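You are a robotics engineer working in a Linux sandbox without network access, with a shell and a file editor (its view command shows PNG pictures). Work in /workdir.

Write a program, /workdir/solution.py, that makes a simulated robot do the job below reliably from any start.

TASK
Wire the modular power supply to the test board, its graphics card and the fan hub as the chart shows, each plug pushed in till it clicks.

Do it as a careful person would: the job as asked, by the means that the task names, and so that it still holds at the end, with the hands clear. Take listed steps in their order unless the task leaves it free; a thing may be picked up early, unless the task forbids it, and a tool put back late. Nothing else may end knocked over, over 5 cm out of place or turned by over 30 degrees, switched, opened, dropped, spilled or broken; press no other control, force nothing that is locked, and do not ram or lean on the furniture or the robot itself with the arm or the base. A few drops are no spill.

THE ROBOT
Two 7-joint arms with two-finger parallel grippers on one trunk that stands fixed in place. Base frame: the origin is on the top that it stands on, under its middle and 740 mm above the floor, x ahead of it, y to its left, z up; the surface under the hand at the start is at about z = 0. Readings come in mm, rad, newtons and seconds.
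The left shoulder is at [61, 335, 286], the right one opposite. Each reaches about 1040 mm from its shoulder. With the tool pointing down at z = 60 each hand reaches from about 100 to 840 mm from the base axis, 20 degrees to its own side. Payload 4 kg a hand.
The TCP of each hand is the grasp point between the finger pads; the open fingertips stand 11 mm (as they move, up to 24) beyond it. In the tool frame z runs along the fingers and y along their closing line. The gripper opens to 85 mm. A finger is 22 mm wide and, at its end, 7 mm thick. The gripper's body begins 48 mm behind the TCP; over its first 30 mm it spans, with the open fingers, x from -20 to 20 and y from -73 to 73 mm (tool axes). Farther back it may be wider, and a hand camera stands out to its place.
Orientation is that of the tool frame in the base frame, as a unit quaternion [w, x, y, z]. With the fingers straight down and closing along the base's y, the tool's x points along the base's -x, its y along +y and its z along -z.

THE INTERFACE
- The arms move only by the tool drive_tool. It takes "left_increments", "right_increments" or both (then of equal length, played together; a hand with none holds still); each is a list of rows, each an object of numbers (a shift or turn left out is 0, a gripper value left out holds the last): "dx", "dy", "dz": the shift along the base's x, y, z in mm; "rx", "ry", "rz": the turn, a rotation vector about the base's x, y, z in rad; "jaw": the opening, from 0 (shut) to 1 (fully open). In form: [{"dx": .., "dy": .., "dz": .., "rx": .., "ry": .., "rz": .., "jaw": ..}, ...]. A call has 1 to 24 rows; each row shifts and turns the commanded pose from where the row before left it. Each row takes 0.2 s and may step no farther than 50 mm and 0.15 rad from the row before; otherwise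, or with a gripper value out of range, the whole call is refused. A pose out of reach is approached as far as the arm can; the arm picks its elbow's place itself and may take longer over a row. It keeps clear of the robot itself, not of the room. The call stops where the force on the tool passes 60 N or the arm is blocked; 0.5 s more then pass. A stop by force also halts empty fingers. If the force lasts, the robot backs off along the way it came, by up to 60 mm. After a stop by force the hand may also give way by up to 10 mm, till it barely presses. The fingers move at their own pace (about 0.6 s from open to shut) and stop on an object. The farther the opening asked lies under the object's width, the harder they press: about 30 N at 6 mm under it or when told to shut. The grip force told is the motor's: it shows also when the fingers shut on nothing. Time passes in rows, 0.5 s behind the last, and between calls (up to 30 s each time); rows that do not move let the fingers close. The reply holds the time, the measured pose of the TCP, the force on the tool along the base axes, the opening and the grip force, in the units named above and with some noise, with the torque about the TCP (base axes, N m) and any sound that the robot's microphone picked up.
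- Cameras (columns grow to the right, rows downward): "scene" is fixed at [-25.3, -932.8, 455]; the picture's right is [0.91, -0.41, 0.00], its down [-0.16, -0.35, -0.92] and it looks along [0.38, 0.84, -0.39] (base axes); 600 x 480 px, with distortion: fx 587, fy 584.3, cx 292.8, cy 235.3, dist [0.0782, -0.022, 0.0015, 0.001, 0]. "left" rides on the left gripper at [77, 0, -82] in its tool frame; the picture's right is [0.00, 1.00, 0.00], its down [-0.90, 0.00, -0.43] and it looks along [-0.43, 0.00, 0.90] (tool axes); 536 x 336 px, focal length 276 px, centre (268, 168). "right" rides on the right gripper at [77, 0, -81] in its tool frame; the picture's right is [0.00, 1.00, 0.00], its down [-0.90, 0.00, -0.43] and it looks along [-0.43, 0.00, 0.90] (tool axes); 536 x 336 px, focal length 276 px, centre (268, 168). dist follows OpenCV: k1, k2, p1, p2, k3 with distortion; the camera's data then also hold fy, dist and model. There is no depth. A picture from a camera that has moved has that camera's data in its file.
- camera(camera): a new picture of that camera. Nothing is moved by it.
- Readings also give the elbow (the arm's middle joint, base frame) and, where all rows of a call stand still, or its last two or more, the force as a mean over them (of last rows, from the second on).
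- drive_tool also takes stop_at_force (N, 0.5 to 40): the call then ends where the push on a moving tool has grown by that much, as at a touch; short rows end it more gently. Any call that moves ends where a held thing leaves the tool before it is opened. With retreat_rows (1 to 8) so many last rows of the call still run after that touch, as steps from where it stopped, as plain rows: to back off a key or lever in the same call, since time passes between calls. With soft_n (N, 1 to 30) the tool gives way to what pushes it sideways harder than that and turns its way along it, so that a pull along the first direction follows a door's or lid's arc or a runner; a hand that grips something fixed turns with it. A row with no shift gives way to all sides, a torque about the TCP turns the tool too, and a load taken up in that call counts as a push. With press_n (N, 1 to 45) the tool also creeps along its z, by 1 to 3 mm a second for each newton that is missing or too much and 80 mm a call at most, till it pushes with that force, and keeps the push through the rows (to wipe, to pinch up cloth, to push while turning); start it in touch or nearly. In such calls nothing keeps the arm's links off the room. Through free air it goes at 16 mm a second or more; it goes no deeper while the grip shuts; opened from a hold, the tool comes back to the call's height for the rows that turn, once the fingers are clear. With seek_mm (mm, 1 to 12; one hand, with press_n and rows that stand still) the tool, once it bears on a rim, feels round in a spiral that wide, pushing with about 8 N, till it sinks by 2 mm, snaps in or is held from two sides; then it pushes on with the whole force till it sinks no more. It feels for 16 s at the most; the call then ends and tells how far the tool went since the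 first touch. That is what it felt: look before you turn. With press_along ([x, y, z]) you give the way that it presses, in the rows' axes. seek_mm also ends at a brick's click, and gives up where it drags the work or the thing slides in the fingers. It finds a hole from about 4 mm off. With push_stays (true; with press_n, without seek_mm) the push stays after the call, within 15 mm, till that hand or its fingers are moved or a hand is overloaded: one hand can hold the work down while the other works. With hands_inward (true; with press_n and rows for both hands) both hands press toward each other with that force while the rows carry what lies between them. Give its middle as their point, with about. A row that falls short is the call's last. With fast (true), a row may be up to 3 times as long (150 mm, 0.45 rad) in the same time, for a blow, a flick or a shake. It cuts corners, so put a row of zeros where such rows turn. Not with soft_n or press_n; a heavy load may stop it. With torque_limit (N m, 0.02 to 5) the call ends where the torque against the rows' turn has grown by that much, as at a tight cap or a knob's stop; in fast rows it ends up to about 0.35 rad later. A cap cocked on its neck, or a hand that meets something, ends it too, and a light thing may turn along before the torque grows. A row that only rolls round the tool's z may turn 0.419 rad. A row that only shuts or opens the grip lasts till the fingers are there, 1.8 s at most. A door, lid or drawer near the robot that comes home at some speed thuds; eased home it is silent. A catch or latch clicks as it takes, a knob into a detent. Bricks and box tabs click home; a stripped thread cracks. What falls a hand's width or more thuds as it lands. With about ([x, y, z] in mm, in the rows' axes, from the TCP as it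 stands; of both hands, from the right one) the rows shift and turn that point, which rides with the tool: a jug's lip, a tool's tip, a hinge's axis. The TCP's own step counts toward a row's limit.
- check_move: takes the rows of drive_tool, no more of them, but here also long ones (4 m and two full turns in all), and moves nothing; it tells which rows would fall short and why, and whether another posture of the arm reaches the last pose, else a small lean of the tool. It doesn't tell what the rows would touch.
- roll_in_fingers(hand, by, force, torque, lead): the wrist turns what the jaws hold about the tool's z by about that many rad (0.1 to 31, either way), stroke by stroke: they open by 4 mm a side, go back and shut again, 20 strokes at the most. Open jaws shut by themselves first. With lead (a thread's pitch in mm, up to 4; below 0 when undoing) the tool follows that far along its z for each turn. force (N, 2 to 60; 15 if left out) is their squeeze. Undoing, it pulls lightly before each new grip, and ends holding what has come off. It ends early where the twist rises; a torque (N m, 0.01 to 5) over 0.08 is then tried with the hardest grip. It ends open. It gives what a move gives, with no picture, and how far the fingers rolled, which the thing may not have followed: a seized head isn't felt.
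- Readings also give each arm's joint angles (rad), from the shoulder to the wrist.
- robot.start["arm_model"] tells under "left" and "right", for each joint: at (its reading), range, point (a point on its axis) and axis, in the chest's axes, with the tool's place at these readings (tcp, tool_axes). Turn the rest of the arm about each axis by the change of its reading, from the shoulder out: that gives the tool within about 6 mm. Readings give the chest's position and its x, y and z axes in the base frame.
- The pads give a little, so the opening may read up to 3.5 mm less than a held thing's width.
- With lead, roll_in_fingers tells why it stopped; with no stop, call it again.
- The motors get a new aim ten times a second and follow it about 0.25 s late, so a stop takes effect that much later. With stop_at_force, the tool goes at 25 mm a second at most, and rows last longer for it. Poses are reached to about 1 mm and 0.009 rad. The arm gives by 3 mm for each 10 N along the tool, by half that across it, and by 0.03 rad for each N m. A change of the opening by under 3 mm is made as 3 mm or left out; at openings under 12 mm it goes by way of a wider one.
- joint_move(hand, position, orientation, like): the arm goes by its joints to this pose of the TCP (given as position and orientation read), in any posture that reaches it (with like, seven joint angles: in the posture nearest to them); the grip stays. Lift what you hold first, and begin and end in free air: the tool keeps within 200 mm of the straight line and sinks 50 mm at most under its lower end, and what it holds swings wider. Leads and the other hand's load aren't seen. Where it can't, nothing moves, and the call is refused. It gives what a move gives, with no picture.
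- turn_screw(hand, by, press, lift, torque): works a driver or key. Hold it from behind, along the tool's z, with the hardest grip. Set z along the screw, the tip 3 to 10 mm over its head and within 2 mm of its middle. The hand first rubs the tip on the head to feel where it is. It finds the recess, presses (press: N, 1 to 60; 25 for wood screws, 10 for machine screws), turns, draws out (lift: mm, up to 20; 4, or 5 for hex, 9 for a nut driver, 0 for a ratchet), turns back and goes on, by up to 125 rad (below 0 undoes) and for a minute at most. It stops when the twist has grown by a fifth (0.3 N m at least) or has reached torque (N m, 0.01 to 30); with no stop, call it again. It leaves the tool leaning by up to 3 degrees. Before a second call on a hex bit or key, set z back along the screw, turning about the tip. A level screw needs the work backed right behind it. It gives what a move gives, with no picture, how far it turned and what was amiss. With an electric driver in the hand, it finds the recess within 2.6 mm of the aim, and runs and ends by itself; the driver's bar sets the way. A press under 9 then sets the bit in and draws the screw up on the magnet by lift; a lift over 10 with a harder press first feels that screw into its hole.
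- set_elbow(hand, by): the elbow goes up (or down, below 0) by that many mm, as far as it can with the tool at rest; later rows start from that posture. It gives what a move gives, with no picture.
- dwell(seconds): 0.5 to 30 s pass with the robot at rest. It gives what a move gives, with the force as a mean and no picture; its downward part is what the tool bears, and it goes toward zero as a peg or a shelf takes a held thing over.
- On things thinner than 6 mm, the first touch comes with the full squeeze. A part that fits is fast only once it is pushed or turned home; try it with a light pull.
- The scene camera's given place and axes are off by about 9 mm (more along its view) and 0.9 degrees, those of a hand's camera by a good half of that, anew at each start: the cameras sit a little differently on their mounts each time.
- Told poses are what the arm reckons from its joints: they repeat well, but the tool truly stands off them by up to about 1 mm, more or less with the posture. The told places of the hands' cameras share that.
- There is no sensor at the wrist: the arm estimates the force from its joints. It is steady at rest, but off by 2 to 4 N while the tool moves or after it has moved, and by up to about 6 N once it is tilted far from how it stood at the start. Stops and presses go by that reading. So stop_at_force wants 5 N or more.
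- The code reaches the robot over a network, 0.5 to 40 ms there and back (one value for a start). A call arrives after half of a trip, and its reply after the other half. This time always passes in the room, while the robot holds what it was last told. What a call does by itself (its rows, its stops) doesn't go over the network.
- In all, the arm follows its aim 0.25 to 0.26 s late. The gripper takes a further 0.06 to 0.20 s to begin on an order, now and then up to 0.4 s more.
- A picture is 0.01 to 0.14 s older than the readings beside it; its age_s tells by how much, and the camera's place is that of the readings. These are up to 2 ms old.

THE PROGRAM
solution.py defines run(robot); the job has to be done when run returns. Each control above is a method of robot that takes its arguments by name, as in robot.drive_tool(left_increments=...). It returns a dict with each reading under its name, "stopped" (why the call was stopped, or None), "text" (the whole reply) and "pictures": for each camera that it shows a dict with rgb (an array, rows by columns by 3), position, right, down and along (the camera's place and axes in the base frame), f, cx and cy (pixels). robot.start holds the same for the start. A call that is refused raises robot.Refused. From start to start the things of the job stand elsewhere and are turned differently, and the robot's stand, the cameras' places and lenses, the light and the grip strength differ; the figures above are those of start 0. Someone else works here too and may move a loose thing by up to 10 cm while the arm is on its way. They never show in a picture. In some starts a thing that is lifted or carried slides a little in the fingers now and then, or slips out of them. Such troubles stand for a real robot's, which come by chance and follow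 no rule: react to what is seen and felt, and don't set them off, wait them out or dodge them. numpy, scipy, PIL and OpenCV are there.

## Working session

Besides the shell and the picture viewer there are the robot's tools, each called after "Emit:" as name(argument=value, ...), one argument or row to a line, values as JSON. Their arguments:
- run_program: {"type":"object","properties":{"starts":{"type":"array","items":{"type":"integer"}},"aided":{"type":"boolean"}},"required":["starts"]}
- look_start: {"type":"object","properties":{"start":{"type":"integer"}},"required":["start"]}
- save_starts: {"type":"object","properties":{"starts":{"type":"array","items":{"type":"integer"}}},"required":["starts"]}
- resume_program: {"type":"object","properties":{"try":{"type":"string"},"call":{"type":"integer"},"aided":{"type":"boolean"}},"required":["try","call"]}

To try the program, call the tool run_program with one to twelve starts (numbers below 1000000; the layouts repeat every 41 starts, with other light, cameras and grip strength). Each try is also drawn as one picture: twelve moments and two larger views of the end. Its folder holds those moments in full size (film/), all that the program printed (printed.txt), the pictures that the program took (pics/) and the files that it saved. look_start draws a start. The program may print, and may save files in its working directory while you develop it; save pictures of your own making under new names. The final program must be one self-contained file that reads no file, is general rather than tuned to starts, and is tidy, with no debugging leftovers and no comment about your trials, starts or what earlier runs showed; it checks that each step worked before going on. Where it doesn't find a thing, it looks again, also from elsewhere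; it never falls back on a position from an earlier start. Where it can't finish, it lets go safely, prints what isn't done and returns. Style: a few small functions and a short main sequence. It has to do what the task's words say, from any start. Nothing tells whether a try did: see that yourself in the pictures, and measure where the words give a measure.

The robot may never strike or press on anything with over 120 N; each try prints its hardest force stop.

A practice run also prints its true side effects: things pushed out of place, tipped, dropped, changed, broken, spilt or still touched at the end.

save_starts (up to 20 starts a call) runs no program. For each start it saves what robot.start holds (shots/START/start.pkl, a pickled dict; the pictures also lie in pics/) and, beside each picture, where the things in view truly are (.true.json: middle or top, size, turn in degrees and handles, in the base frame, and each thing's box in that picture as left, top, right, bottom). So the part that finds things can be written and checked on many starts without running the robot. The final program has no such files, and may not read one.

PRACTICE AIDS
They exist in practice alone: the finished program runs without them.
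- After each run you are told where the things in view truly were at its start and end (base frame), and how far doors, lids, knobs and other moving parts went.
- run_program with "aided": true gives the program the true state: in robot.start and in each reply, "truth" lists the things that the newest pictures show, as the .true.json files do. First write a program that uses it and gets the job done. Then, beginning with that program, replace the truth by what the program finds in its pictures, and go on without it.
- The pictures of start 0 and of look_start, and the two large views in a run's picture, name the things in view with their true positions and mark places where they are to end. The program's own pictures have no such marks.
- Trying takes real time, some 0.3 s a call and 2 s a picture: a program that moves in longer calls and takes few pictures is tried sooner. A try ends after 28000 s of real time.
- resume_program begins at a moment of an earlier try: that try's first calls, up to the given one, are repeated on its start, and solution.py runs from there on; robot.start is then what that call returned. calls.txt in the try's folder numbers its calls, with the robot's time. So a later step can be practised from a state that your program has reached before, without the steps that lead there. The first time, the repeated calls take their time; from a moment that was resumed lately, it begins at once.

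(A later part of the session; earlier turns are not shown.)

```bash
cd /workdir && cat p7_plan.py; cat dbg.py
```

```text
# ---------------------------------------------------------------- choosing grips and ways

PLAY = 7
HALF_TURN = pose(axes=turn('z', 180))


def leaning(lean, roll=0):
    """A tool that points down at a plug's latch, leant towards its lead and rolled about it."""
    return pose(axes=turn('XYX', roll, -lean, 180))


def finger_points(width):
    """Points on the fingers, both shut on that width and open around it."""
    pad = [(x, y, z) for x in (-11, -5.5, 0, 5.5, 11) for y in (0.5, PLAY + 7) for z in (0, 7, 16, 27)]
    link = [(x * side, PLAY + y, z) for side in (-1, 1) for x, y, z in ((8, 15, 9), (8, 15, 22), (14, 22, 38), (14, 0, 38), (14, 24, 52))]
    return np.array([(x, side * (width / 2 + y), tip(width) - z) for x, y, z in pad + link for side in (-1, 1)])


def grip_table(colour, kind):
    """Tool poses in a plug's frame that hold it by the sides of its body, by the sides of its nose, or flat by its nose and latch."""
    half, nose, stiff = WIDTH[colour] / 2, NOSE[colour], colour == 'black'
    (rear, fore), high, width, frame = {'body': ((-13, 0), 5, 2 * half, pose()), 'nose': ((2, 9.5), nose, 2 * half - 2.8, pose()),
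                                         'flat': ((2, 8), 3.5, nose + 8.6, pose([0, 0, 4.3 - nose / 2], turn('x', 90)))}[kind]
    face = np.mgrid[rear + 0.25:fore:0.5, 0:1, -high + 0.25:high:0.5].reshape(3, -1).T
    spared, table = np.mgrid[-28:2.1, 0:1, -high - 1:high + 1.1].reshape(3, -1).T, []
    for lean, aside, deep in itertools.product(range(-180, 180, 10), np.arange(-10.5, 11, 1.5), range(10)):
        G = ahead((rear + fore) / 2) @ leaning(lean) @ pose([aside, 0, deep - tip(width)])
        under = lambda points, rim: ((np.abs((local := apply(inv(G), points))[:, 0]) < 11 - rim) & (local[:, 2] < tip(width) - rim)).sum() / 4
        area = under(face, 0.6)
        if area > 15 and (kind == 'body' or not under(spared, 0)) and not (stiff and kind == 'nose' and 10 < lean < 170):
            weak = (40 + 30 * stiff) / np.sqrt(area) + abs(aside) / 20 + 12 * stiff * max(0, 1 - abs(lean - 90) / 35)
            front = apply(G, [(x, 0, tip(width)) for x in span(11)])[:, 0].max()
            table.append(Record(pose=frame @ G, width=width, kind=kind, lean=lean, weak=weak, front=front))
    return table


GRIPS = {(colour, kind): grip_table(colour, kind) for colour in WIDTH for kind in ('body', 'nose', 'flat')}


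def lead_grips(colour, P, lead, k):
    """Grips on the k-th point of the lead of a plug at P."""
    frame, width = inv(P) @ pointing(lead[k], unit(lead[k - 1] - lead[k + 1])), WIRE[colour]
    return [Record(pose=frame @ leaning(lean, roll) @ pose([0, 0, deep - tip(width)]), width=width, kind='lead', lean=lean, weak=10 + k / 2 + 16 / deep + abs(roll) / 20)
            for lean in range(-45, 46, 15) for roll in (-40, -20, 0, 20, 40) for deep in (2, 4, 7, 11)]


def grip_costs(cell, grips, P, margin=0.4):
    """How badly each grip points or crowds the things around a plug at P."""
    tools, costs = P @ np.array([grip.pose for grip in grips]), np.full(len(grips), float(BLOCKED))
    some = tools[:, 2, 2] < margin / 20 - 0.32
    fingers = apply(tools[some], finger_points(grips[0].width))
    gaps = cell.clearance(fingers).min(1)
    costs[some] = crowding(gaps - margin, 4) / 3 + BLOCKED * (gaps < margin) + 3 * (1 + tools[some, 2, 2])
    if grips[0].kind == 'lead':
        costs[some] += 3 * crowding(cell.clearance(fingers, table=False).min(1), 12)
    return costs


def blinds(grip):
    """Whether the hand's camera, with this grip, cannot see both the plug's nose and the socket before it."""
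    x, _, z = apply(grip, [77., 0, -82])
    return not 22 < abs(np.degrees(np.arctan2(-x, z)) % 360 - 90) < 85


def best_grips(cell, grips, *poses):
    """For each lean the grip that does best at all these poses of the plug, with the camera on either side."""
    costs, best = sum(grip_costs(cell, grips, P) for P in poses) + [grip.weak for grip in grips], {}
    for k in np.argsort(costs)[:(costs < BLOCKED).sum()]:
        best.setdefault(grips[k].lean, k)
    return [Record(**{**vars(grips[k]), 'pose': G, 'cost': costs[k] + 7 * (grips[k].kind == 'body' and blinds(G))})
            for k in list(best.values())[:10] for G in (grips[k].pose, grips[k].pose @ HALF_TURN)]


def rolled(P, offset, play):
    """The poses that jaws can roll a plug into by at most `play` degrees, if they meet its sides or, with an offset of 90 degrees, its faces."""
    roll = (np.degrees(np.arctan2(P[2, 1], P[2, 2])) + offset + 90) % 180 - 90
    if abs(P[2, 0]) > 0.85:
        return [P]
    return [P @ pose(axes=turn('x', jaws - roll)) for jaws in 3 * np.unique(np.round(np.clip([-18, 0, 18, roll * (abs(roll) > 18)], roll - play, roll + play) / 3)) if abs(jaws) < 62]


def route(cell, start, goal):
    """Plug poses from a start to a goal, over the things and the leads between them."""
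    for height in range(min(55 + 20 * len(cell.seated), 135), 220, 25):
        a, b = (raised(P, max(0, height - P[2, 3])) for P in (start, goal))
        if cell.clearance(np.linspace(a[:3, 3], b[:3, 3], 20)).min() > 30:
            break
    return np.array([P for P, after in ((a, start), (b, goal)) if P[2, 3] > after[2, 3] + 5] + [goal])


def approach(cell, P, socket):
    return np.array([P, *route(cell, P, socket @ ahead(-32)), socket])


def strain(job, grip, poses):
    """A cost for plug poses that would pull at the lead's other end, given that the lead needs room to bend."""
    if job.anchor is None:
        return np.zeros(len(poses))
    bend = 7.5 * WIRE[job.colour]
    held, spare = (grip.pose[:3, 3], -15) if grip.kind == 'lead' else ([-bend, 0, 0], 10)
    return crowding(LEAD[job.colour] + spare - bend - norm(held) - norm(apply(poses, held) - apply(job.anchor, [-bend, 0, 0]), axis=-1), 70)


def poised(tool, gap):
    """Where a hand comes from to take something that lies: partly from behind and mostly from above."""
    return pose(gap * unit([0, 0, 2.] - tool[:3, 2])) @ tool


def hands_apart(grip, takes):
    """The gaps between a hand with this grip on a plug and the other hand with each of those."""
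    tools = inv(grip.pose) @ np.array([take.pose for take in takes])
    balls, fingers = apply(tools, HAND_BALLS[:, :3]), apply(tools, finger_points(takes[0].width))
    gaps = norm(balls[:, :, None] - HAND_BALLS[:, :3], axis=-1) - HAND_BALLS[:, 3:] - HAND_BALLS[:, 3]
    return np.min([gaps.min((1, 2)) / 2, *(parts_gap(fingers, hand_parts(grip.width + play)).min(1) for play in (0, 2 * PLAY))], 0)


def socket_grips(cell, job):
    """The grips that suit the job's socket, each with the effort that it takes either arm to bring it there.

    Some stay far back on the plug, to leave room for another hand.
    The stiff black lead gives way towards the latch's far side only, so neither the hand nor its camera may be there."""
    stiff = job.colour == 'black'
    grips = [grip for grip in GRIPS[job.colour, 'body'] if not stiff or grip.lean <= 90]
    takes = {take.pose.tobytes(): take for limit in (30, -2, -5) for take in best_grips(cell, [grip for grip in grips if grip.front < limit], job.socket)
             if not stiff or take.pose[2, 0] > -0.3}
    way = approach(cell, job.socket @ ahead(-32), job.socket)[-3:]
    for take in takes.values():
        take.efforts = {arm: arm.plan(way @ take.pose, None, [arm.other.rest])[0] for arm in cell.arms}
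    return list(takes.values())


def take_costs(job, taker, grip):
    """What it costs an arm to take a plug that is held by this grip with each of the grips that suit the socket."""
    gaps = hands_apart(grip, job.takes)
    costs = [take.cost + take.efforts[taker] / (1 + (take.efforts[taker] < BLOCKED)) for take in job.takes]
    return costs + crowding(gaps - 1.5, 4) / 2 + BLOCKED * ((gaps < 1.5) | (grip.kind in ('body', 'lead')))


def standoff(tool):
    """Where a hand waits before it takes a plug from the other one."""
    return tool @ pose([22, 0, -60])


def plan_direct(job, arm, grip, P, q):
    """The cost of taking the held plug from P straight into the socket."""
    cost = grip_costs(arm.cell, [grip], job.socket @ ahead(-3), -3)[0]
    if grip.kind != 'body' or cost >= BLOCKED:
        return BLOCKED
    return cost + arm.plan(between(*approach(arm.cell, P, job.socket) @ grip.pose), q, [arm.other.rest])[0]


def plan_handover(job, giver, grip, P, q, tries=20):
    """The best place and grip for the other hand to take the plug over and bring it to the socket."""
    cell, taker, n = giver.cell, giver.other, 30000
    takes, best = take_costs(job, taker, grip), Record(cost=BLOCKED)
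    if takes.min() >= BLOCKED:
        return best
    which = random.choice(np.flatnonzero(takes < BLOCKED), n)
    twists = Rot.from_rotvec(random.normal(size=(n, 3)) * random.uniform(0.3, 1.3, (n, 1))) * Rot.from_rotvec(random.random((n, 1)) * change(P, job.socket)[1])
    places = pose((P[:3, 3] + job.socket[:3, 3]) / 2 * [1, 1, 0] + random.uniform([-160, -200, 90], [120, 200, 220], (n, 3)), twists.as_matrix() @ P[:3, :3])
    gives, tools = places @ grip.pose, places @ np.array([take.pose for take in job.takes])[which]
    detour = (angle(places, P) + angle(places, job.socket) - angle(P, job.socket)) * WIRE[job.colour]
    costs = (takes[which] + detour / 3 + BLOCKED * (detour > 24) + strain(job, grip, places)
             + sum(norm(places[:, :3, 3] - T[:3, 3], axis=1) for T in (P, job.socket)) / 100 + 2 * angle(P, job.socket)
             + 8 * (np.maximum(gives[:, 2, 2] + 0.7, 0) + np.maximum(tools[:, 2, 2] + 0.7, 0) + np.abs(tools[:, 2, 1]) / 2) + 6 * (tools[:, 2, 0] < 0))
    wrists = [apply(T, [0, 0, -HAND]) for T in (gives, tools)]
    costs += crowding((wrists[1] - wrists[0])[:, 1] * taker.side, 250) + sum(arm.stretch(wrist) for arm, wrist in zip((giver, taker), wrists))
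    few = np.argsort(costs)[:3000]
    costs[few] += crowding(cell.clearance(places[few, :3, 3]) - 45, 50)
    for k in few[np.argsort(costs[few] + giver.roughly(gives[few]) + taker.roughly(standoff(tools[few])))[:tries]]:
        cost, chain = giver.plan(between(P @ grip.pose, *route(cell, P, places[k]) @ grip.pose), q, [taker.rest])
        if costs[k] + cost < best.cost:
            path = [standoff(tools[k]), tools[k]] + between(*approach(cell, places[k], job.socket) @ job.takes[which[k]].pose)
            more, postures = taker.plan(path, None, [chain[-1], chain[-1], giver.rest])
            if costs[k] + cost + more < best.cost:
                best = Record(cost=costs[k] + cost + more, place=places[k], tool=tools[k], posture=postures[0])
    return best


def choose_take(job, giver):
    """The grip with which the waiting hand can best take the plug, as it now sits in the other one, and bring it to the socket."""
    taker, P = giver.other, giver.plug
    costs = take_costs(job, taker, giver.grip) + [15 * angle(P @ take.pose, taker.tool) for take in job.takes]
    for k in np.argsort(costs)[:min(8, (costs < BLOCKED).sum())]:
        there, onward = between(taker.tool, P @ job.takes[k].pose), between(*approach(giver.cell, P, job.socket) @ job.takes[k].pose)
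        if taker.plan(there + onward, taker.joints, [giver.joints] * len(there) + [giver.rest])[0] < BLOCKED:
            return job.takes[k]
    raise Trouble('the plug has turned in the fingers')


def clutter(views, points):
    """The share of points that something loose lies on."""
    evidence, seen = np.array([view.glance('wire', points.reshape(-1, 3), 0) for view in views]).transpose(1, 0, 2)
    return np.clip(np.where(seen, evidence, 0.3).min(0), 0, 1).reshape(points.shape[:-1]).mean(-1)


def at_socket(job, P):
    return norm(change(P, job.socket)[0]) < 22 and angle(P, job.socket) < 0.7


def lead_holds(cell, job, plug, views):
    lead = trace(cell, job.colour, views, plug)
    for k in range(1, len(lead) - 1):
        yield 'table', plug, best_grips(cell, lead_grips(job.colour, plug, lead, k), plug)[:8]


def plug_holds(cell, job, plug, views):
    """The ways to hold a plug: what the grip is for, the plug's pose once it is held, and the grips."""
    if at_socket(job, plug):
        yield 'socket', plug, best_grips(cell, GRIPS[job.colour, 'body'], plug, job.socket)
        return
    for P in rolled(plug, 90, 30):
        yield 'handover', P, best_grips(cell, GRIPS[job.colour, 'flat'], P)
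    for P in rolled(plug, 0, 75 * NOSE[job.colour] / WIDTH[job.colour] * (job.colour != 'black')):
        yield 'socket', P, best_grips(cell, GRIPS[job.colour, 'body'], P, job.socket)
        yield 'handover', P, best_grips(cell, GRIPS[job.colour, 'nose'], P)
        yield 'table', P, best_grips(cell, GRIPS[job.colour, 'body'], P)[:6]
    yield from lead_holds(cell, job, plug, views)


def hindrance(cell, job, grip, tool, views):
    """A cost for loose things under the fingers, for fixed ones beside their way down, and for grips like those that were tried."""
    landing = [(x, side * (grip.width / 2 + y), tip(grip.width)) for x in (-10, -5, 0, 5, 10) for y in (4, 9, 14) for side in (-1, 1)]
    sweep = apply(np.array([poised(tool, gap) for gap in range(8, 50, 4)]), finger_points(grip.width))
    return (40 * clutter(views, apply(tool, landing)) + 40 * np.clip(1.4 - cell.clearance(sweep, table=False).min() / 6, 0, 1)
            + sum(3 + 10 * (angle(T, tool) < 0.15) + 6 * (norm(change(T, tool)[0]) < 15) for kind, T in job.tried if kind == grip.kind))


def pick_options(cell, job, plug, views, holds):
    """The grips on a plug that either arm can reach, with their costs."""
    for use, P, grips in holds(cell, job, plug, views):
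        onward = approach(cell, P, job.socket) if use == 'socket' else np.array([P, raised(P, 80)])
        twist = (use == 'socket') * (20 + WIDTH[job.colour] ** 2 / 35) * abs(P[2, 0] - job.socket[2, 0])
        for grip, arm in itertools.product(grips, job.arms):
            tool = P @ grip.pose
            later = take_costs(job, arm.other, grip).min() if use == 'handover' else 0
            if later + arm.roughly(tool[None])[0] < BLOCKED:
                effort, chain = arm.plan([poised(tool, 60), tool] + between(*onward @ grip.pose), None, [arm.other.rest])
                cost = grip.cost + hindrance(cell, job, grip, tool, views) + twist + norm(change(plug, job.socket)[0]) / 8 + 25 * angle(P, plug)
                if effort < BLOCKED:
                    yield Record(use=use, cost=cost, effort=effort, later=later, arm=arm, grip=grip, plug=plug, held=P, postures=chain, far=holds is lead_holds)


def plan_pick(cell, job, plugs, views, holds=plug_holds):
    """Which plug to take, with which hand, grip and posture; None if no hand can get at one."""
    options, best = [option for plug in plugs for option in pick_options(cell, job, plug, views, holds)], Record(total=np.inf)
    for option, mate in itertools.product(options, plugs * (job.fixture == 'power supply')):  # The other plug is dragged along, and only the right side is free.
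        option.cost += 3 * WIRE[job.colour] * (np.cross(option.plug[:3, 0], change(option.plug, mate)[0])[2] > 10)
    options.sort(key=lambda option: option.cost + option.effort + option.later)
    for (use, extra), arm in itertools.product((('socket', 0), ('handover', 0), ('table', 85)), cell.arms):
        for option in [option for option in options if option.use == use and option.arm is arm][:5]:
            if option.cost + option.later + extra < best.total:
                start = (job, arm, option.grip, option.held, option.postures[1])
                onward = 10 * (arm.side * job.home[1] < 0) if use == 'table' else plan_direct(*start) if use == 'socket' else plan_handover(*start).cost
                option.total = option.cost + option.effort / 2 + extra + onward
                print('  option', use, arm.name, option.grip.kind, option.grip.lean, option.grip.pose[:3, 0].round(1), round(option.grip.pose[0, 3]), round(option.cost, 1), round(option.effort, 1), round(option.total, 1))  # dbg
                best = min(best, option, key=lambda option: option.total)
    return best if options else None


def choose_loose(cell, job):
    """The first good pick that a search turns up. A lead whose plugs both lie out of reach is taken farther along."""
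    finds, out_of_reach = find_plugs(cell, job), []
    for plugs, views in finds:
        if choice := plan_pick(cell, job, plugs, views):
            other = choice.use == 'table' and job.anchor is None and plan_pick(cell, job, *next(finds, ([], views)))
            return other if other and other.total < choice.total else choice
        out_of_reach += [(plug, views) for plug in plugs if job.anchor is None]
    with suppress(Trouble):
        for plug, views in itertools.chain(*(along_lead(cell, job, *find) for find in out_of_reach)):
            if choice := plan_pick(cell, job, [plug], views, lead_holds):
                return choice


def plan_lift(job, arm):
    """Two tool poses: one from which the held plug's whole lead hangs free, and one as high over the free table."""
    places = np.array([arm.tool[:3, 3], job.home * [1, 1.45, 0]]) * [1, 1, 0] + [0, 0, LEAD[job.colour] + 50]
    tilts = Rot.from_rotvec(np.cumsum(random.normal(size=(150, 2, 3)) * 0.6, 1).reshape(-1, 3)).as_matrix().reshape(-1, 2, 3, 3)
    return min(pose(places, tilts @ arm.tool[:3, :3]), key=lambda way: arm.plan(between(arm.tool, *way), arm.joints)[0] + 3 * way[1, 2, 2])


def retake_costs(job, cell, places):
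    """A rough cost of taking a plug from each place again, even if it comes to lie a little turned.

    For an upright socket it is taken by its nose, and best by the arm that its latch is to face."""
    level = pose(places[:, :3, 3] * [1, 1, 0] + [0, 0, 5.3], turn('z', np.degrees(np.arctan2(places[:, 1, 0], places[:, 0, 0]))))
    roomiest, upright = level[cell.clearance(level[:, :3, 3], table=False).argmax()], job.socket[2, 0] < -0.5
    grips = best_grips(cell, GRIPS[job.colour, 'nose'], roomiest) if upright else best_grips(cell, GRIPS[job.colour, 'body'], roomiest, job.socket)
    costs = [np.full(len(level), 70)]
    for grip in grips[:12]:
        turned = [level @ pose(axes=turn('z', yaw)) for yaw in (0, -8, 12)]
        fingers = [grip_costs(cell, [grip] * len(P), P) for P in turned]
        for arm in cell.arms:
            exact, *others = [arm.roughly(P @ grip.pose) + cost for P, cost in zip(turned, fingers)]
            onward = 40 * max(0, -arm.side * job.socket[1, 2]) if upright else arm.roughly((job.socket @ grip.pose)[None])
            costs.append(exact + np.minimum(others, 30).sum(0) / 3 + onward + grip.cost / 2)
    return np.min(costs, 0) + 2 * angle(level, job.socket)


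def plan_lay_down(job, arm):
    """Tool poses that bring the held plug to a free place on the table, where it is easy to take again.

    A stiff lead lets it lie only where it points away from the hinge, the point at which the lead bends."""
    cell, P, n = arm.cell, arm.plug, 30000
    tilts = random.uniform([0, -20, -180], [360, 50, 180], (n, 3)) * np.c_[np.ones(n), np.repeat(random.random((n, 1)) < 0.5, 2, 1)]
    places = pose(random.uniform(np.clip(P[:3, 3] - 280, [130, -540, 0], [600, 540, 0]), np.clip(P[:3, 3] + 280, [130, -540, 0], [600, 540, 0]), (n, 3)), turn('ZYX', *tilts.T))
    places[:, 2, 3] += 2 - apply(places, np.r_[CORNERS[job.colour], apply(arm.grip.pose, finger_points(arm.grip.width))])[..., 2].min(1)
    costs = (angle(places, P) * (WIRE[job.colour] / 6) ** 2 + norm(places[:, :3, 3] - job.home, axis=1) / 60 + 2 * strain(job, arm.grip, places) + 10 * norm(places[:, 2, :3] - UP, axis=1)
             + 10 * np.maximum((places @ arm.grip.pose)[:, 2, 2] + 0.7, 0) + 4 * crowding(cell.clearance(places[:, :3, 3], table=False) - 30, 50))
    costs += sum(15 * np.maximum(1 - norm(places[:, :2, 3] - spot[:2], axis=1) / 120, 0) for spot in job.laid)
    sway = (places[:, :3, 3] - job.hinge) * [1, 1, 0]
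    costs += (WIRE[job.colour] / 6) ** 4 * (norm(places[:, :3, 0] - unit(sway), axis=1) + np.maximum(1 - norm(sway, axis=1) / 90, 0))
    places, costs = places[np.argsort(costs)[:1200]], np.sort(costs)[:1200]
    around = places[:, None, :3, 3] * [1, 1, 0] + np.mgrid[-45:46:15, -45:46:15, 3:4].reshape(3, -1).T
    costs += 50 * clutter(job.views, around) + arm.roughly(raised(places @ arm.grip.pose, 40)) + retake_costs(job, cell, places) / (1 + (job.colour != 'black'))
    part = arm.grip.pose if arm.grip.kind == 'lead' else pose()
    ways = [np.array([*route(cell, P @ part, raised(places[k] @ part, 15)) @ inv(part), places[k]]) for k in np.argsort(costs)[:12]]
    efforts = [arm.plan(between(arm.tool, *way @ arm.grip.pose), arm.joints)[0] + strain(job, arm.grip, way).max() for way in ways]
    return ways[np.argmin(np.sort(costs)[:12] + efforts)] @ arm.grip.pose

import re, pickle, time, traceback, warnings
warnings.filterwarnings('ignore')
class Logger:
    """development wrapper: logs each call, saves pictures with readings and truth"""
    def __init__(self, robot):
        self.r, self.start, self.Refused, self.last, self.n, self.k = robot, robot.start, robot.Refused, robot.start, 0, 0
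        self.truth = robot.start.get('truth'); self.alltruth = {}; self.cell = None; self.notes = []
    def refresh(self, cam):
        self.camera(camera=cam); return ''
    def record(self, name, kw, r):
        slim = lambda r: r and {k: v for k, v in r.items() if k not in ('pictures', 'arm_model', 'truth')}
        with open('calls.pkl', 'ab') as f: pickle.dump((self.k, name, kw, slim(self.last), slim(r)), f)
    def state(self):
        c = self.cell
        return c and dict(things=dict(c.things), seated=dict(c.seated), keep_out=list(c.keep_out), lens={a.name: a.lens for a in c.arms}, tint={a.name: a.tint for a in c.arms}, rest={a.name: a.rest for a in c.arms}, grip={a.name: a.grip for a in c.arms}, call=self.k)
    def __getattr__(self, name):
        def f(**kw):
            self.k += 1
            try:
                r = getattr(self.r, name)(**kw)
            except self.r.Refused as e:
                self.record(name, kw, None); print(f'    #{self.k} REFUSED', name, str(e)[:300]); raise
            if name != 'camera': self.record(name, kw, r)
            if name == 'camera':
                pickle.dump(dict(cam=kw['camera'], pic=r['pictures'][kw['camera']], reading={k: v for k, v in self.last.items() if k not in ('pictures', 'arm_model')}, truth=r.get('truth'), state=self.state()), open(f'snap_{self.n:03d}.pkl', 'wb'))
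                self.truth = r.get('truth')
                for nm in {t['name'] for t in self.truth or []}: self.alltruth[nm] = [t for t in self.truth if t['name'] == nm]
                print(f'    #{self.k} snap {self.n} {kw["camera"]}'); self.n += 1
                return r
            self.last = r
            h = kw.get('hand') or ('left' if 'left_increments' in kw else 'right')
            opts = {k: (np.round(v, 2).tolist() if k == 'press_along' else v) for k, v in kw.items() if k not in ('hand', 'position', 'orientation', 'like') and not k.endswith('increments')}
            extra = {k: v for k, v in r.items() if not k.startswith(('left', 'right', 'chest', 'stop', 'hardest')) and k not in ('t', 'text', 'pictures', 'truth')}
            if name == 'joint_move':
                print(f'    #{self.k} jm', h[0], r['t'], r[h + '_position'], 'e', round(float(norm(np.subtract(r[h + '_position'], kw['position']))), 1), 'q', np.round(r[h + '_joint angles'], 1).tolist(), 'dq', round(float(np.abs(np.subtract(r[h + '_joint angles'], kw['like'])).max()), 2), 'F', r[h + '_contact_force'], 'w', r[h + '_width'], (r['stopped'] or '')[:200], extra or '')
            else:
                print(f'    #{self.k} dr', h[0], r['t'], r[h + '_position'], 'F', r[h + '_contact_force'], 'T', r[h + '_ft_torque'], 'w', r[h + '_width'], r[h + '_gripper_force'], opts or '', (r['stopped'] or '')[:110], extra or '')
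            return r
        return f

def six(T): return np.r_[T[:3, 3], np.degrees(Rot.from_matrix(T[:3, :3]).as_rotvec())].round(1)
np.set_printoptions(suppress=True, precision=2, linewidth=200, legacy='1.25')
def note(what, colour, P, *more):
    ts = [t for t in LOG.truth or [] if t['name'].startswith(colour) and 'plug' in t['name']]
    c = apply(P, [-8.8, 0, 1.8]); txt = ''
    if ts:
        t = min(ts, key=lambda t: norm(c - t['centre']))
        txt = f"| truth-est {((t['centre'] - c) @ P[:3, :3]).round(1)} yaw {t['yaw'] + 90} tilt {t['tilt']} z {t['foot_top_z']}"
    ypr = Rot.from_matrix(P[:3, :3]).as_euler('ZYX', degrees=True).round().astype(int)
    print(' ', what, colour, P[:3, 3].round(1), ypr, *more, txt)
    LOG.notes.append((LOG.n - 1, what, colour, P)); pickle.dump(LOG.notes, open('notes.pkl', 'wb'))
_init = Cell.__init__
def _hook(self, robot):
    _init(self, robot); robot.cell = self
Cell.__init__ = _hook
def restore(robot, state):
    robot.start.setdefault('pictures', {}).update({n: dict(position=[0, 0, 0], right=[1, 0, 0], down=[0, 1, 0], along=[0, 0, 1]) for n in ('left', 'right')})
    cell = Cell(robot); cell.things, cell.seated, cell.keep_out = dict(state['things']), dict(state['seated']), list(state['keep_out'])
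    for a in cell.arms:
        a.lens, a.tint, a.rest, a.grip = state['lens'][a.name], state['tint'][a.name], state.get('rest', {}).get(a.name, a.joints), state.get('grip', {}).get(a.name)
    return cell
_attempt = attempt
def attempt(cell, step, job, jobs):
    if job.attempts >= 9: raise Trouble('abort')
    _attempt(cell, step, job, jobs)
_run = run
def run(robot):
    global LOG
    import sys
    out = sys.stdout
    sys.stdout = open('log.txt', 'w', buffering=1)
    LOG = Logger(robot)
    try:
        _run(LOG)
    except Exception:
        print(traceback.format_exc())
    sys.stdout.close(); sys.stdout = out
    text = open('log.txt').read()
    print(text.count('\nok '), 'ok;', text.count("'pop"), 'pops;', '; '.join(re.sub(r'^(...)\w* plug, (.).*?: (the )?', r'\1-\2:', l)[:36] for l in text.split('\n') if l and not l.startswith((' ', 'ok', 'bench', 'Not')))[-300:])
```

```bash
cd /workdir && cat p3_vision.py p4_things.py
```

```text
# ---------------------------------------------------------------- seeing

# Log ratios red/green and blue/green and log brightness, each against the mat: means, then spreads.
COLOURS = {'black': ([0.3, -0.1, -1.1], [0.13, 0.08, 0.35]), 'blue': ([-0.08, 0.43, -0.8], [0.16, 0.12, 0.4]),
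           'white': ([0.3, -0.16, 0.0], [0.09, 0.06, 0.33]), 'red': ([1.35, -0.1, -1.1], [0.3, 0.13, 0.45]),
           'yellow': ([0.55, -0.8, -0.2], [0.15, 0.25, 0.45]), 'green': ([-0.05, -0.5, -0.4], [0.15, 0.13, 0.35]),
           'mat': ([0, 0, -0.2], [0.05, 0.04, 0.4]), 'wire': None, 'any': ([0, 0, 0], [9, 9, 9])}


def box(colour, x, y, z):
    return Record(colour=colour, low=np.array([min(x), min(y), min(z)], float), high=np.array([max(x), max(y), max(z)], float))


def ray_hits(origin, ways, part):
    """How many times its own length each ray goes till it enters a box; infinite where it misses."""
    ways = 1 / (ways + np.float32(1e-9))
    a, b = (part.low - origin).astype('f') * ways, (part.high - origin).astype('f') * ways
    near, far = np.minimum(a, b), np.maximum(a, b)
    near, far = np.maximum(np.maximum(near[..., 0], near[..., 1]), near[..., 2]), np.minimum(np.minimum(far[..., 0], far[..., 1]), far[..., 2])
    return np.where((near < far) & (near > 0), near, np.inf)


class Shape:
    """A thing made of boxes, sampled along the rims of its faces and all over them, as far as `reach` from its origin."""

    def __init__(self, parts, step, reach=np.inf):
        self.parts, self.colours = parts, sorted({part.colour for part in parts})
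        rows = []
        for part, (k, i, j), side in itertools.product(parts, ((0, 1, 2), (1, 2, 0), (2, 0, 1)), (0, 1)):
            size, e = part.high - part.low, np.eye(3)
            corner, normal = part.low + side * size * e[k], (2 * side - 1) * e[k]
            spread = lambda axis, gap: (np.arange(n := int(np.ceil(size[axis] / gap))) + 0.5)[:, None] / n * size * e[axis]
            tail = lambda along, area: [*along, *normal, area, self.colours.index(part.colour)]
            for a, b in ((i, j), (j, i)):
                line = spread(a, step)
                rows += [[*(corner + p + end * size * e[b]), *tail(size * e[a] / len(line), 0)] for p in line for end in (0, 1)]
            if part.colour != 'any':
                grid = (spread(i, 1.3 * step)[:, None] + spread(j, 1.3 * step)).reshape(-1, 3)
                rows += [[*(corner + p), *tail([0, 0, 0], size[i] * size[j] / len(grid))] for p in grid]
        rows = np.array(rows, 'f')
        rows = rows[norm(rows[:, :3], axis=1) < reach]
        rows = rows[np.all([box_gap(rows[:, :3] + 0.1 * rows[:, 6:9], part.low, part.high) > -0.01 for part in parts], 0)]
        self.points, self.along, self.normals, self.areas, self.layers = rows[:, :3], rows[:, 3:6], rows[:, 6:9], rows[:, 9], rows[:, 10]
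        self.middle = self.points.mean(0)

    def facing(self, eyes):
        """How squarely each sample is seen from each eye; zero where it is turned away or hidden."""
        ways = (self.points - eyes[:, None]).astype('f')
        clear = np.all([ray_hits(eyes[:, None], ways, part) > 0.999 for part in self.parts], 0)
        return np.maximum(-(unit(ways) * self.normals).sum(-1), 0) * clear


class View:
    """A picture, ready for shapes to be held against it. `known` lists the poses and boxes of what else is in it."""

    def __init__(self, picture, camera, tint, known=()):
        self.picture, self.camera, self.tint, self.maps = picture, camera, tint, (None,)
        self.focus, self.centre = picture['f'], (picture['cx'], picture['cy'])
        image = cv2.GaussianBlur(picture['rgb'].astype('f'), (0, 0), 0.7)
        self.tones = tones(image) - np.r_[tint, 0].astype('f')
        mat = norm(self.tones[..., :2], axis=-1) < 0.1
        self.tones[..., 2] -= np.median(self.tones[..., 2][mat]) if mat.mean() > 0.04 else np.percentile(self.tones[..., 2], 75)
        dx, dy = cv2.Scharr(image, -1, 1, 0) / 32, cv2.Scharr(image, -1, 0, 1) / 32
        edges = np.dstack([(dy * dy - dx * dx).mean(2), -2 * (dx * dy).mean(2)])
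        self.edges = edges / (cv2.dilate(norm(edges, axis=2), np.ones((5, 5))) + (1 + 0.015 * image.mean(2)) ** 2)[..., None]
        v, u = np.mgrid[0.5:mat.shape[0]:2, 0.5:mat.shape[1]:2]
        rays = np.dstack([(u - self.centre[0]) / self.focus, (v - self.centre[1]) / self.focus, np.ones_like(u)]) @ camera[:3, :3].T
        depth, behind = np.full(u.shape, 1e4, 'f'), np.full(u.shape, -1, np.int8)
        for T, parts in known:
            eye, ways = apply(inv(T), camera[:3, 3]), (rays @ T[:3, :3]).astype('f')
            for part in parts:
                hits = ray_hits(eye, ways, part)
                behind[hits < depth] = list(COLOURS).index(part.colour)
                depth = np.minimum(depth, hits)
        self.depth, self.behind = (grid.repeat(2, 0).repeat(2, 1) for grid in (depth, behind))

    def among(self, known, correction=pose()):
        return View(self.picture, correction @ self.camera, self.tint, known)

    def likeness(self, colour):
        mean, spread = np.array(COLOURS[colour], 'f')
        return np.tanh(2 - (self.tones - mean) ** 2 @ spread ** -2 / 3)

    def evidence(self, colour):
        """From -1 to 1, how much each pixel speaks for a new thing of that colour. A known thing that may look so explains it away."""
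        if colour == 'wire':
            return -self.likeness('mat') * (self.behind < 0)
        if isinstance(colour, tuple):
            return np.max([self.likeness(strand) for strand in colour], 0)
        explained = np.isin(self.behind, [list(COLOURS).index(name) for name in (colour, 'any')])
        return np.minimum(self.likeness(colour), 1 - explained).astype('f')

    def glance(self, colour, points, blur):
        """The evidence for a colour around points, and which of them are in sight."""
        x, y, z = apply(inv(self.camera), points).T
        u, v = (np.round(k / np.maximum(z, 1) * self.focus + centre).astype(int) for k, centre in zip((x, y), self.centre))
        inside = (u >= 0) & (u < self.depth.shape[1]) & (v >= 0) & (v < self.depth.shape[0]) & (z > 1)
        seen = self.layers([colour], round(blur * self.focus / np.median(z[inside]) if inside.any() else 0, 1))[v * inside, u * inside]
        return seen[:, 2], inside & (z < seen[:, 3] + 3)

    def layers(self, colours, blur):
        """Blurred maps of edges, colour and depth, one under the other for the colours."""
        if self.maps[0] != (colours, blur):
            soft = lambda image: cv2.GaussianBlur(image, (0, 0), blur) if blur else image
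            edges = soft(self.edges) * np.float32(np.hypot(1, blur))
            self.maps = (colours, blur), np.vstack([np.dstack([edges, soft(self.evidence(colour)), self.depth]) for colour in colours])
        return self.maps[1]

    def score(self, shape, poses, blur):
        """How well the shape matches at groups of near poses (groups, n, 4, 4): by edges, by colour, and the most these could be."""
        local = (inv(self.camera) @ poses).astype('f')
        facing = shape.facing(inv(local[:, 0])[:, :3, 3])
        used = facing.any(0) | (np.arange(len(shape.areas)) == 0)
        facing, areas, layers = facing[:, None, used], shape.areas[used], shape.layers[used]
        x, y, z = np.moveaxis(local[..., :3, :3] @ shape.points[used].T + local[..., :3, 3:], 2, 0)
        tx, ty, tz = np.moveaxis(local[..., :3, :3] @ shape.along[used].T, 2, 0)
        far = np.median(z)
        z = np.maximum(z, 1)
        x, y = x / z, y / z
        tx, ty = tx - x * tz, ty - y * tz
        u, v = x * self.focus + self.centre[0], y * self.focus + self.centre[1]
        height, width = self.depth.shape
        pixels = round(2 * blur * self.focus / max(far, 60)) / 2
        maps = self.layers(shape.colours, pixels)
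        seen = cv2.remap(maps, u.reshape(-1, len(areas)), (v + layers * height).reshape(-1, len(areas)), cv2.INTER_LINEAR).reshape(*u.shape, 4)
        shown = (u > 0) & (u < width - 1) & (v > 0) & (v < height - 1) & (z < seen[..., 3] + 3)
        length = np.sqrt(tx * tx + ty * ty) + np.float32(1e-6)
        rims, faces = shown * np.minimum(5 * facing, 1), shown * facing * areas
        return np.stack([(rims * (seen[..., 0] * (tx * tx - ty * ty) + seen[..., 1] * 2 * tx * ty) / length).sum(-1), (faces * seen[..., 2]).sum(-1),
                         (rims * length).sum(-1), faces.sum(-1)])


def told(picture):
    return pose(picture['position'], np.stack([picture[k] for k in ('right', 'down', 'along')], 1))


def tones(image):
    red, green, blue = np.moveaxis(np.log(image + np.float32(6)), -1, 0)
    return np.dstack([red - green, blue - green, green])


def mat_tint(rgb):
    """The commonest colour in a picture of the mat."""
    ratios = tones(cv2.blur(rgb.astype('f'), (5, 5)))[..., :2].reshape(-1, 2)[::7]
    ratios = ratios[ratios[:, 1] - ratios[:, 0] > np.median(ratios[:, 1] - ratios[:, 0])]
    return np.median(ratios, 0)


def nudge(steps, pivot):
    """Poses that shift by steps[..., :3] and turn by steps[..., 3:] degrees about a pivot."""
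    axes = Rot.from_rotvec(steps[..., 3:].reshape(-1, 3), degrees=True).as_matrix().reshape(*steps.shape[:-1], 3, 3)
    return pose(steps[..., :3] + pivot - axes @ pivot, axes)


def fit(shape, views, seeds, spread, blurs, penalty=lambda poses: 0, most=16, keep=1):
    """Climbs from seed poses to those where the shape matches best, by ever smaller random steps, one round for each blur."""
    seeds, spread = np.reshape(seeds, (-1, 4, 4)), np.array(spread, float)

    def worth(poses, blur, weights=(1, 0.15, 0, 0)):
        return np.tensordot(weights, sum(view.score(shape, poses, blur) for view in views), 1) - penalty(poses)
    counts = np.geomspace(min(len(seeds), most), min(keep, len(seeds)), len(blurs)).round().astype(int)
    for blur, count in zip(blurs, counts):
        if count < len(seeds):
            seeds = seeds[np.argsort(-worth(seeds[:, None], blur)[:, 0])[:count]]
        steps = random.normal(size=(count, int(np.clip(400 / count, 12, 60)), 6)) * spread * (blur + 0.15)
        steps = np.concatenate([0 * steps[:, :1], steps, -steps], 1)
        ranks = np.argsort(np.argsort(-worth(seeds[:, None] @ nudge(steps, shape.middle), blur)))
        weights = 0.6 ** (ranks * 25 / steps.shape[1])
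        seeds = seeds @ nudge((weights[..., None] * steps).sum(1) / weights.sum(1)[:, None], shape.middle)
    worths = worth(seeds[:, None], 0, (1, 0.3, -0.2, 0))[:, 0]  # In the end, edges that are due but missing count against a pose.
    return seeds[np.argsort(-worths)], np.sort(worths)[::-1]


def fading(first, rounds):
    return np.geomspace(first + 0.1, 0.1, rounds) - 0.1


def straying(expected, spread, views=()):
    """A penalty on poses for lying off an expected one, whose doubt is `spread` (mm and degrees along its axes).

    A single view tells little of distance, so a shift along its line of sight counts much more."""
    sight = 5 / max(spread[:3]) * unit(apply(inv(expected), views[0].camera[:3, 3])) if len(views) == 1 else np.zeros(3)

    def penalty(poses):
        off = inv(expected) @ poses
        spin = Rot.from_matrix(off[..., :3, :3].reshape(-1, 3, 3)).as_rotvec(degrees=True).reshape(*off.shape[:-2], 3)
        return ((np.concatenate([off[..., :3, 3], spin], -1) / spread) ** 2).sum(-1) + (off[..., :3, 3] @ sight) ** 2
    return penalty


# ---------------------------------------------------------------- the things of the job

WIDTH = {'black': 52.4, 'blue': 22.6, 'white': 18.8, 'red': 14.6}
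LEAD = {'black': 335, 'blue': 335, 'white': 430, 'red': 430}
WIRE = {'black': 12, 'blue': 6, 'white': 8, 'red': 7}
STRANDS = {'black': ('red', 'yellow'), 'blue': ('blue',), 'white': ('yellow',), 'red': ('red',)}
NOSE = {'black': 3.9, 'blue': 2.2, 'white': 3.9, 'red': 3.9}


def span(half):
    return -half, half


def pads(width):
    return [box('any', span(11), side * (width / 2 + np.array(layer)), (tip(width) - 37.2, tip(width)))
            for side in (-1, 1) for layer in ((0.15, 1.6), (1.6, 6.75))]


def hand_parts(width):
    links = [box('any', span(x), (side * width / 2, side * (width / 2 + y)), (-60, tip(width) - z))
             for side in (-1, 1) for x, y, z in ((8, 15, 8), (14, 24, 37))]
    return pads(width) + links + [box('any', span(14), span(73), (-80, -32)), box('any', span(40), span(45), (-300, -75))]


def plug_parts(colour):
    half = WIDTH[colour] / 2
    pins = [y + np.array(span(1.7)) for y in (-7.7, -2.6, 2.6, 7.7)] if colour == 'blue' else [span(half - 1.35)]
    return [box(colour, (-13.2, 0), span(half), span(5)), box(colour, (-13.6, 7), span(2.9), (7.4, 8.6)), box('wire', (-34, -13.2), span(2), span(2)),
            *[box(colour, (0, 9.8), y, span(NOSE[colour] - 0.15)) for y in pins]]


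def socket_parts(colour):
    half, high = WIDTH[colour] / 2 + 0.5, NOSE[colour] + 1.8
    return [box(colour, (0, 13), span(half), span(high)), box('any', (-0.05, 0), span(half - 1.5), span(high - 1.5)),
            box('yellow', (1.5, 4.1), span(3.1), (high, high + 1.4))]


def carried(T, parts):
    """Boxes moved by a pose that turns by right angles only."""
    return [box(part.colour, *apply(T, [part.low, part.high]).T) for part in parts]


def upright(x, y, z, lug):
    return pose([x, y, z], turn('ZY', lug, 90))


# Each fixture with its place on the bench, as seen from the power supply; its largest parts come first.
FIXTURES = {
    'power supply': Record(
        place=pose([0, 0, 0]),
        sockets={'black': pose([-83.3, 35.3, 30]), 'blue': pose([-83.3, -40.8, 30]), 'white': pose([-83.3, 35.3, 63.8]), 'red': pose([-83.3, -40.8, 63.8])},
        parts=[box('black', span(70), span(74.5), (0, 85))]),
    'test board': Record(
        place=pose([-151, 215.5, 0]),
        sockets={'black': upright(36, -76.3, 32.5, -90), 'white': upright(101, 44.5, 32.5, 0), 'red': upright(-59.5, -60.6, 116.5, 180)},
        parts=[box('white', span(127.5), span(101.6), (0, 8)), box('black', span(114), span(88), (8, 19.5)), box('black', (-70, -53), (-80.5, 60), (26, 103.4)),
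               box('any', (-34, 98), (-45.4, -41.6), (19.5, 51.5)), box('black', (-5, 65), (-28, 42), (19.5, 58.6)), box('any', (-53, -51), (-80.5, 95), (19.5, 104.6)),
               box('any', (-72, -52), (95, 96.5), (19.5, 105)), box('any', (-20, 60), (68, 96), (19.5, 50)), box('white', (85, 100), (72, 92), (19.5, 46))]),
    'fan hub': Record(
        place=pose([-241, 0, 0]),
        sockets={'blue': upright(6, 0, 26, 0)},
        parts=[box('black', span(21.2), span(35.2), (0, 12)), box('green', span(19), span(33), (12, 13)), box('white', span(11.5), span(57.5), (0, 2))]
        + [box('white', (-15.3, -10.9), (y - 5, y + 5), (13, 18.6)) for y in (-24, -8, 8, 24)]),
}
BENCH = [part for fixture in FIXTURES.values() for part in carried(fixture.place, fixture.parts[:3])]
for fixture in FIXTURES.values():
    fixture.parts += [part for colour, T in fixture.sockets.items() for part in carried(T, socket_parts(colour))]
BLACK_LOOP = [box('any', (-172, -142), (35, 70), (30, 60)), box('any', (-170, -138), (70, 180), (42, 90)), box('any', (-156, -108), (130, 180), (60, 124))]
WALLS = [box('any', (230, 400), span(2000), (0, 2000)), box('any', span(2000), (730, 900), (0, 2000))]
CHART, CHART_LEAN = [box('any', (0, 100), span(235), (0, 305))], pose(axes=turn('y', 29))
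CHART_FOOT = [box('white', (0, 14), span(210), (0, 0.5)), box('mat', (-14, 0), span(210), (0, 0.4))]
UNSEEN = [box('any', (120, 800), span(800), (0, 125)), box('any', (400, 800), (-150, 800), (0, 270)), box('any', (590, 800), span(800), (0, 2000)),
          box('any', span(800), (480, 800), (0, 2000))]
```

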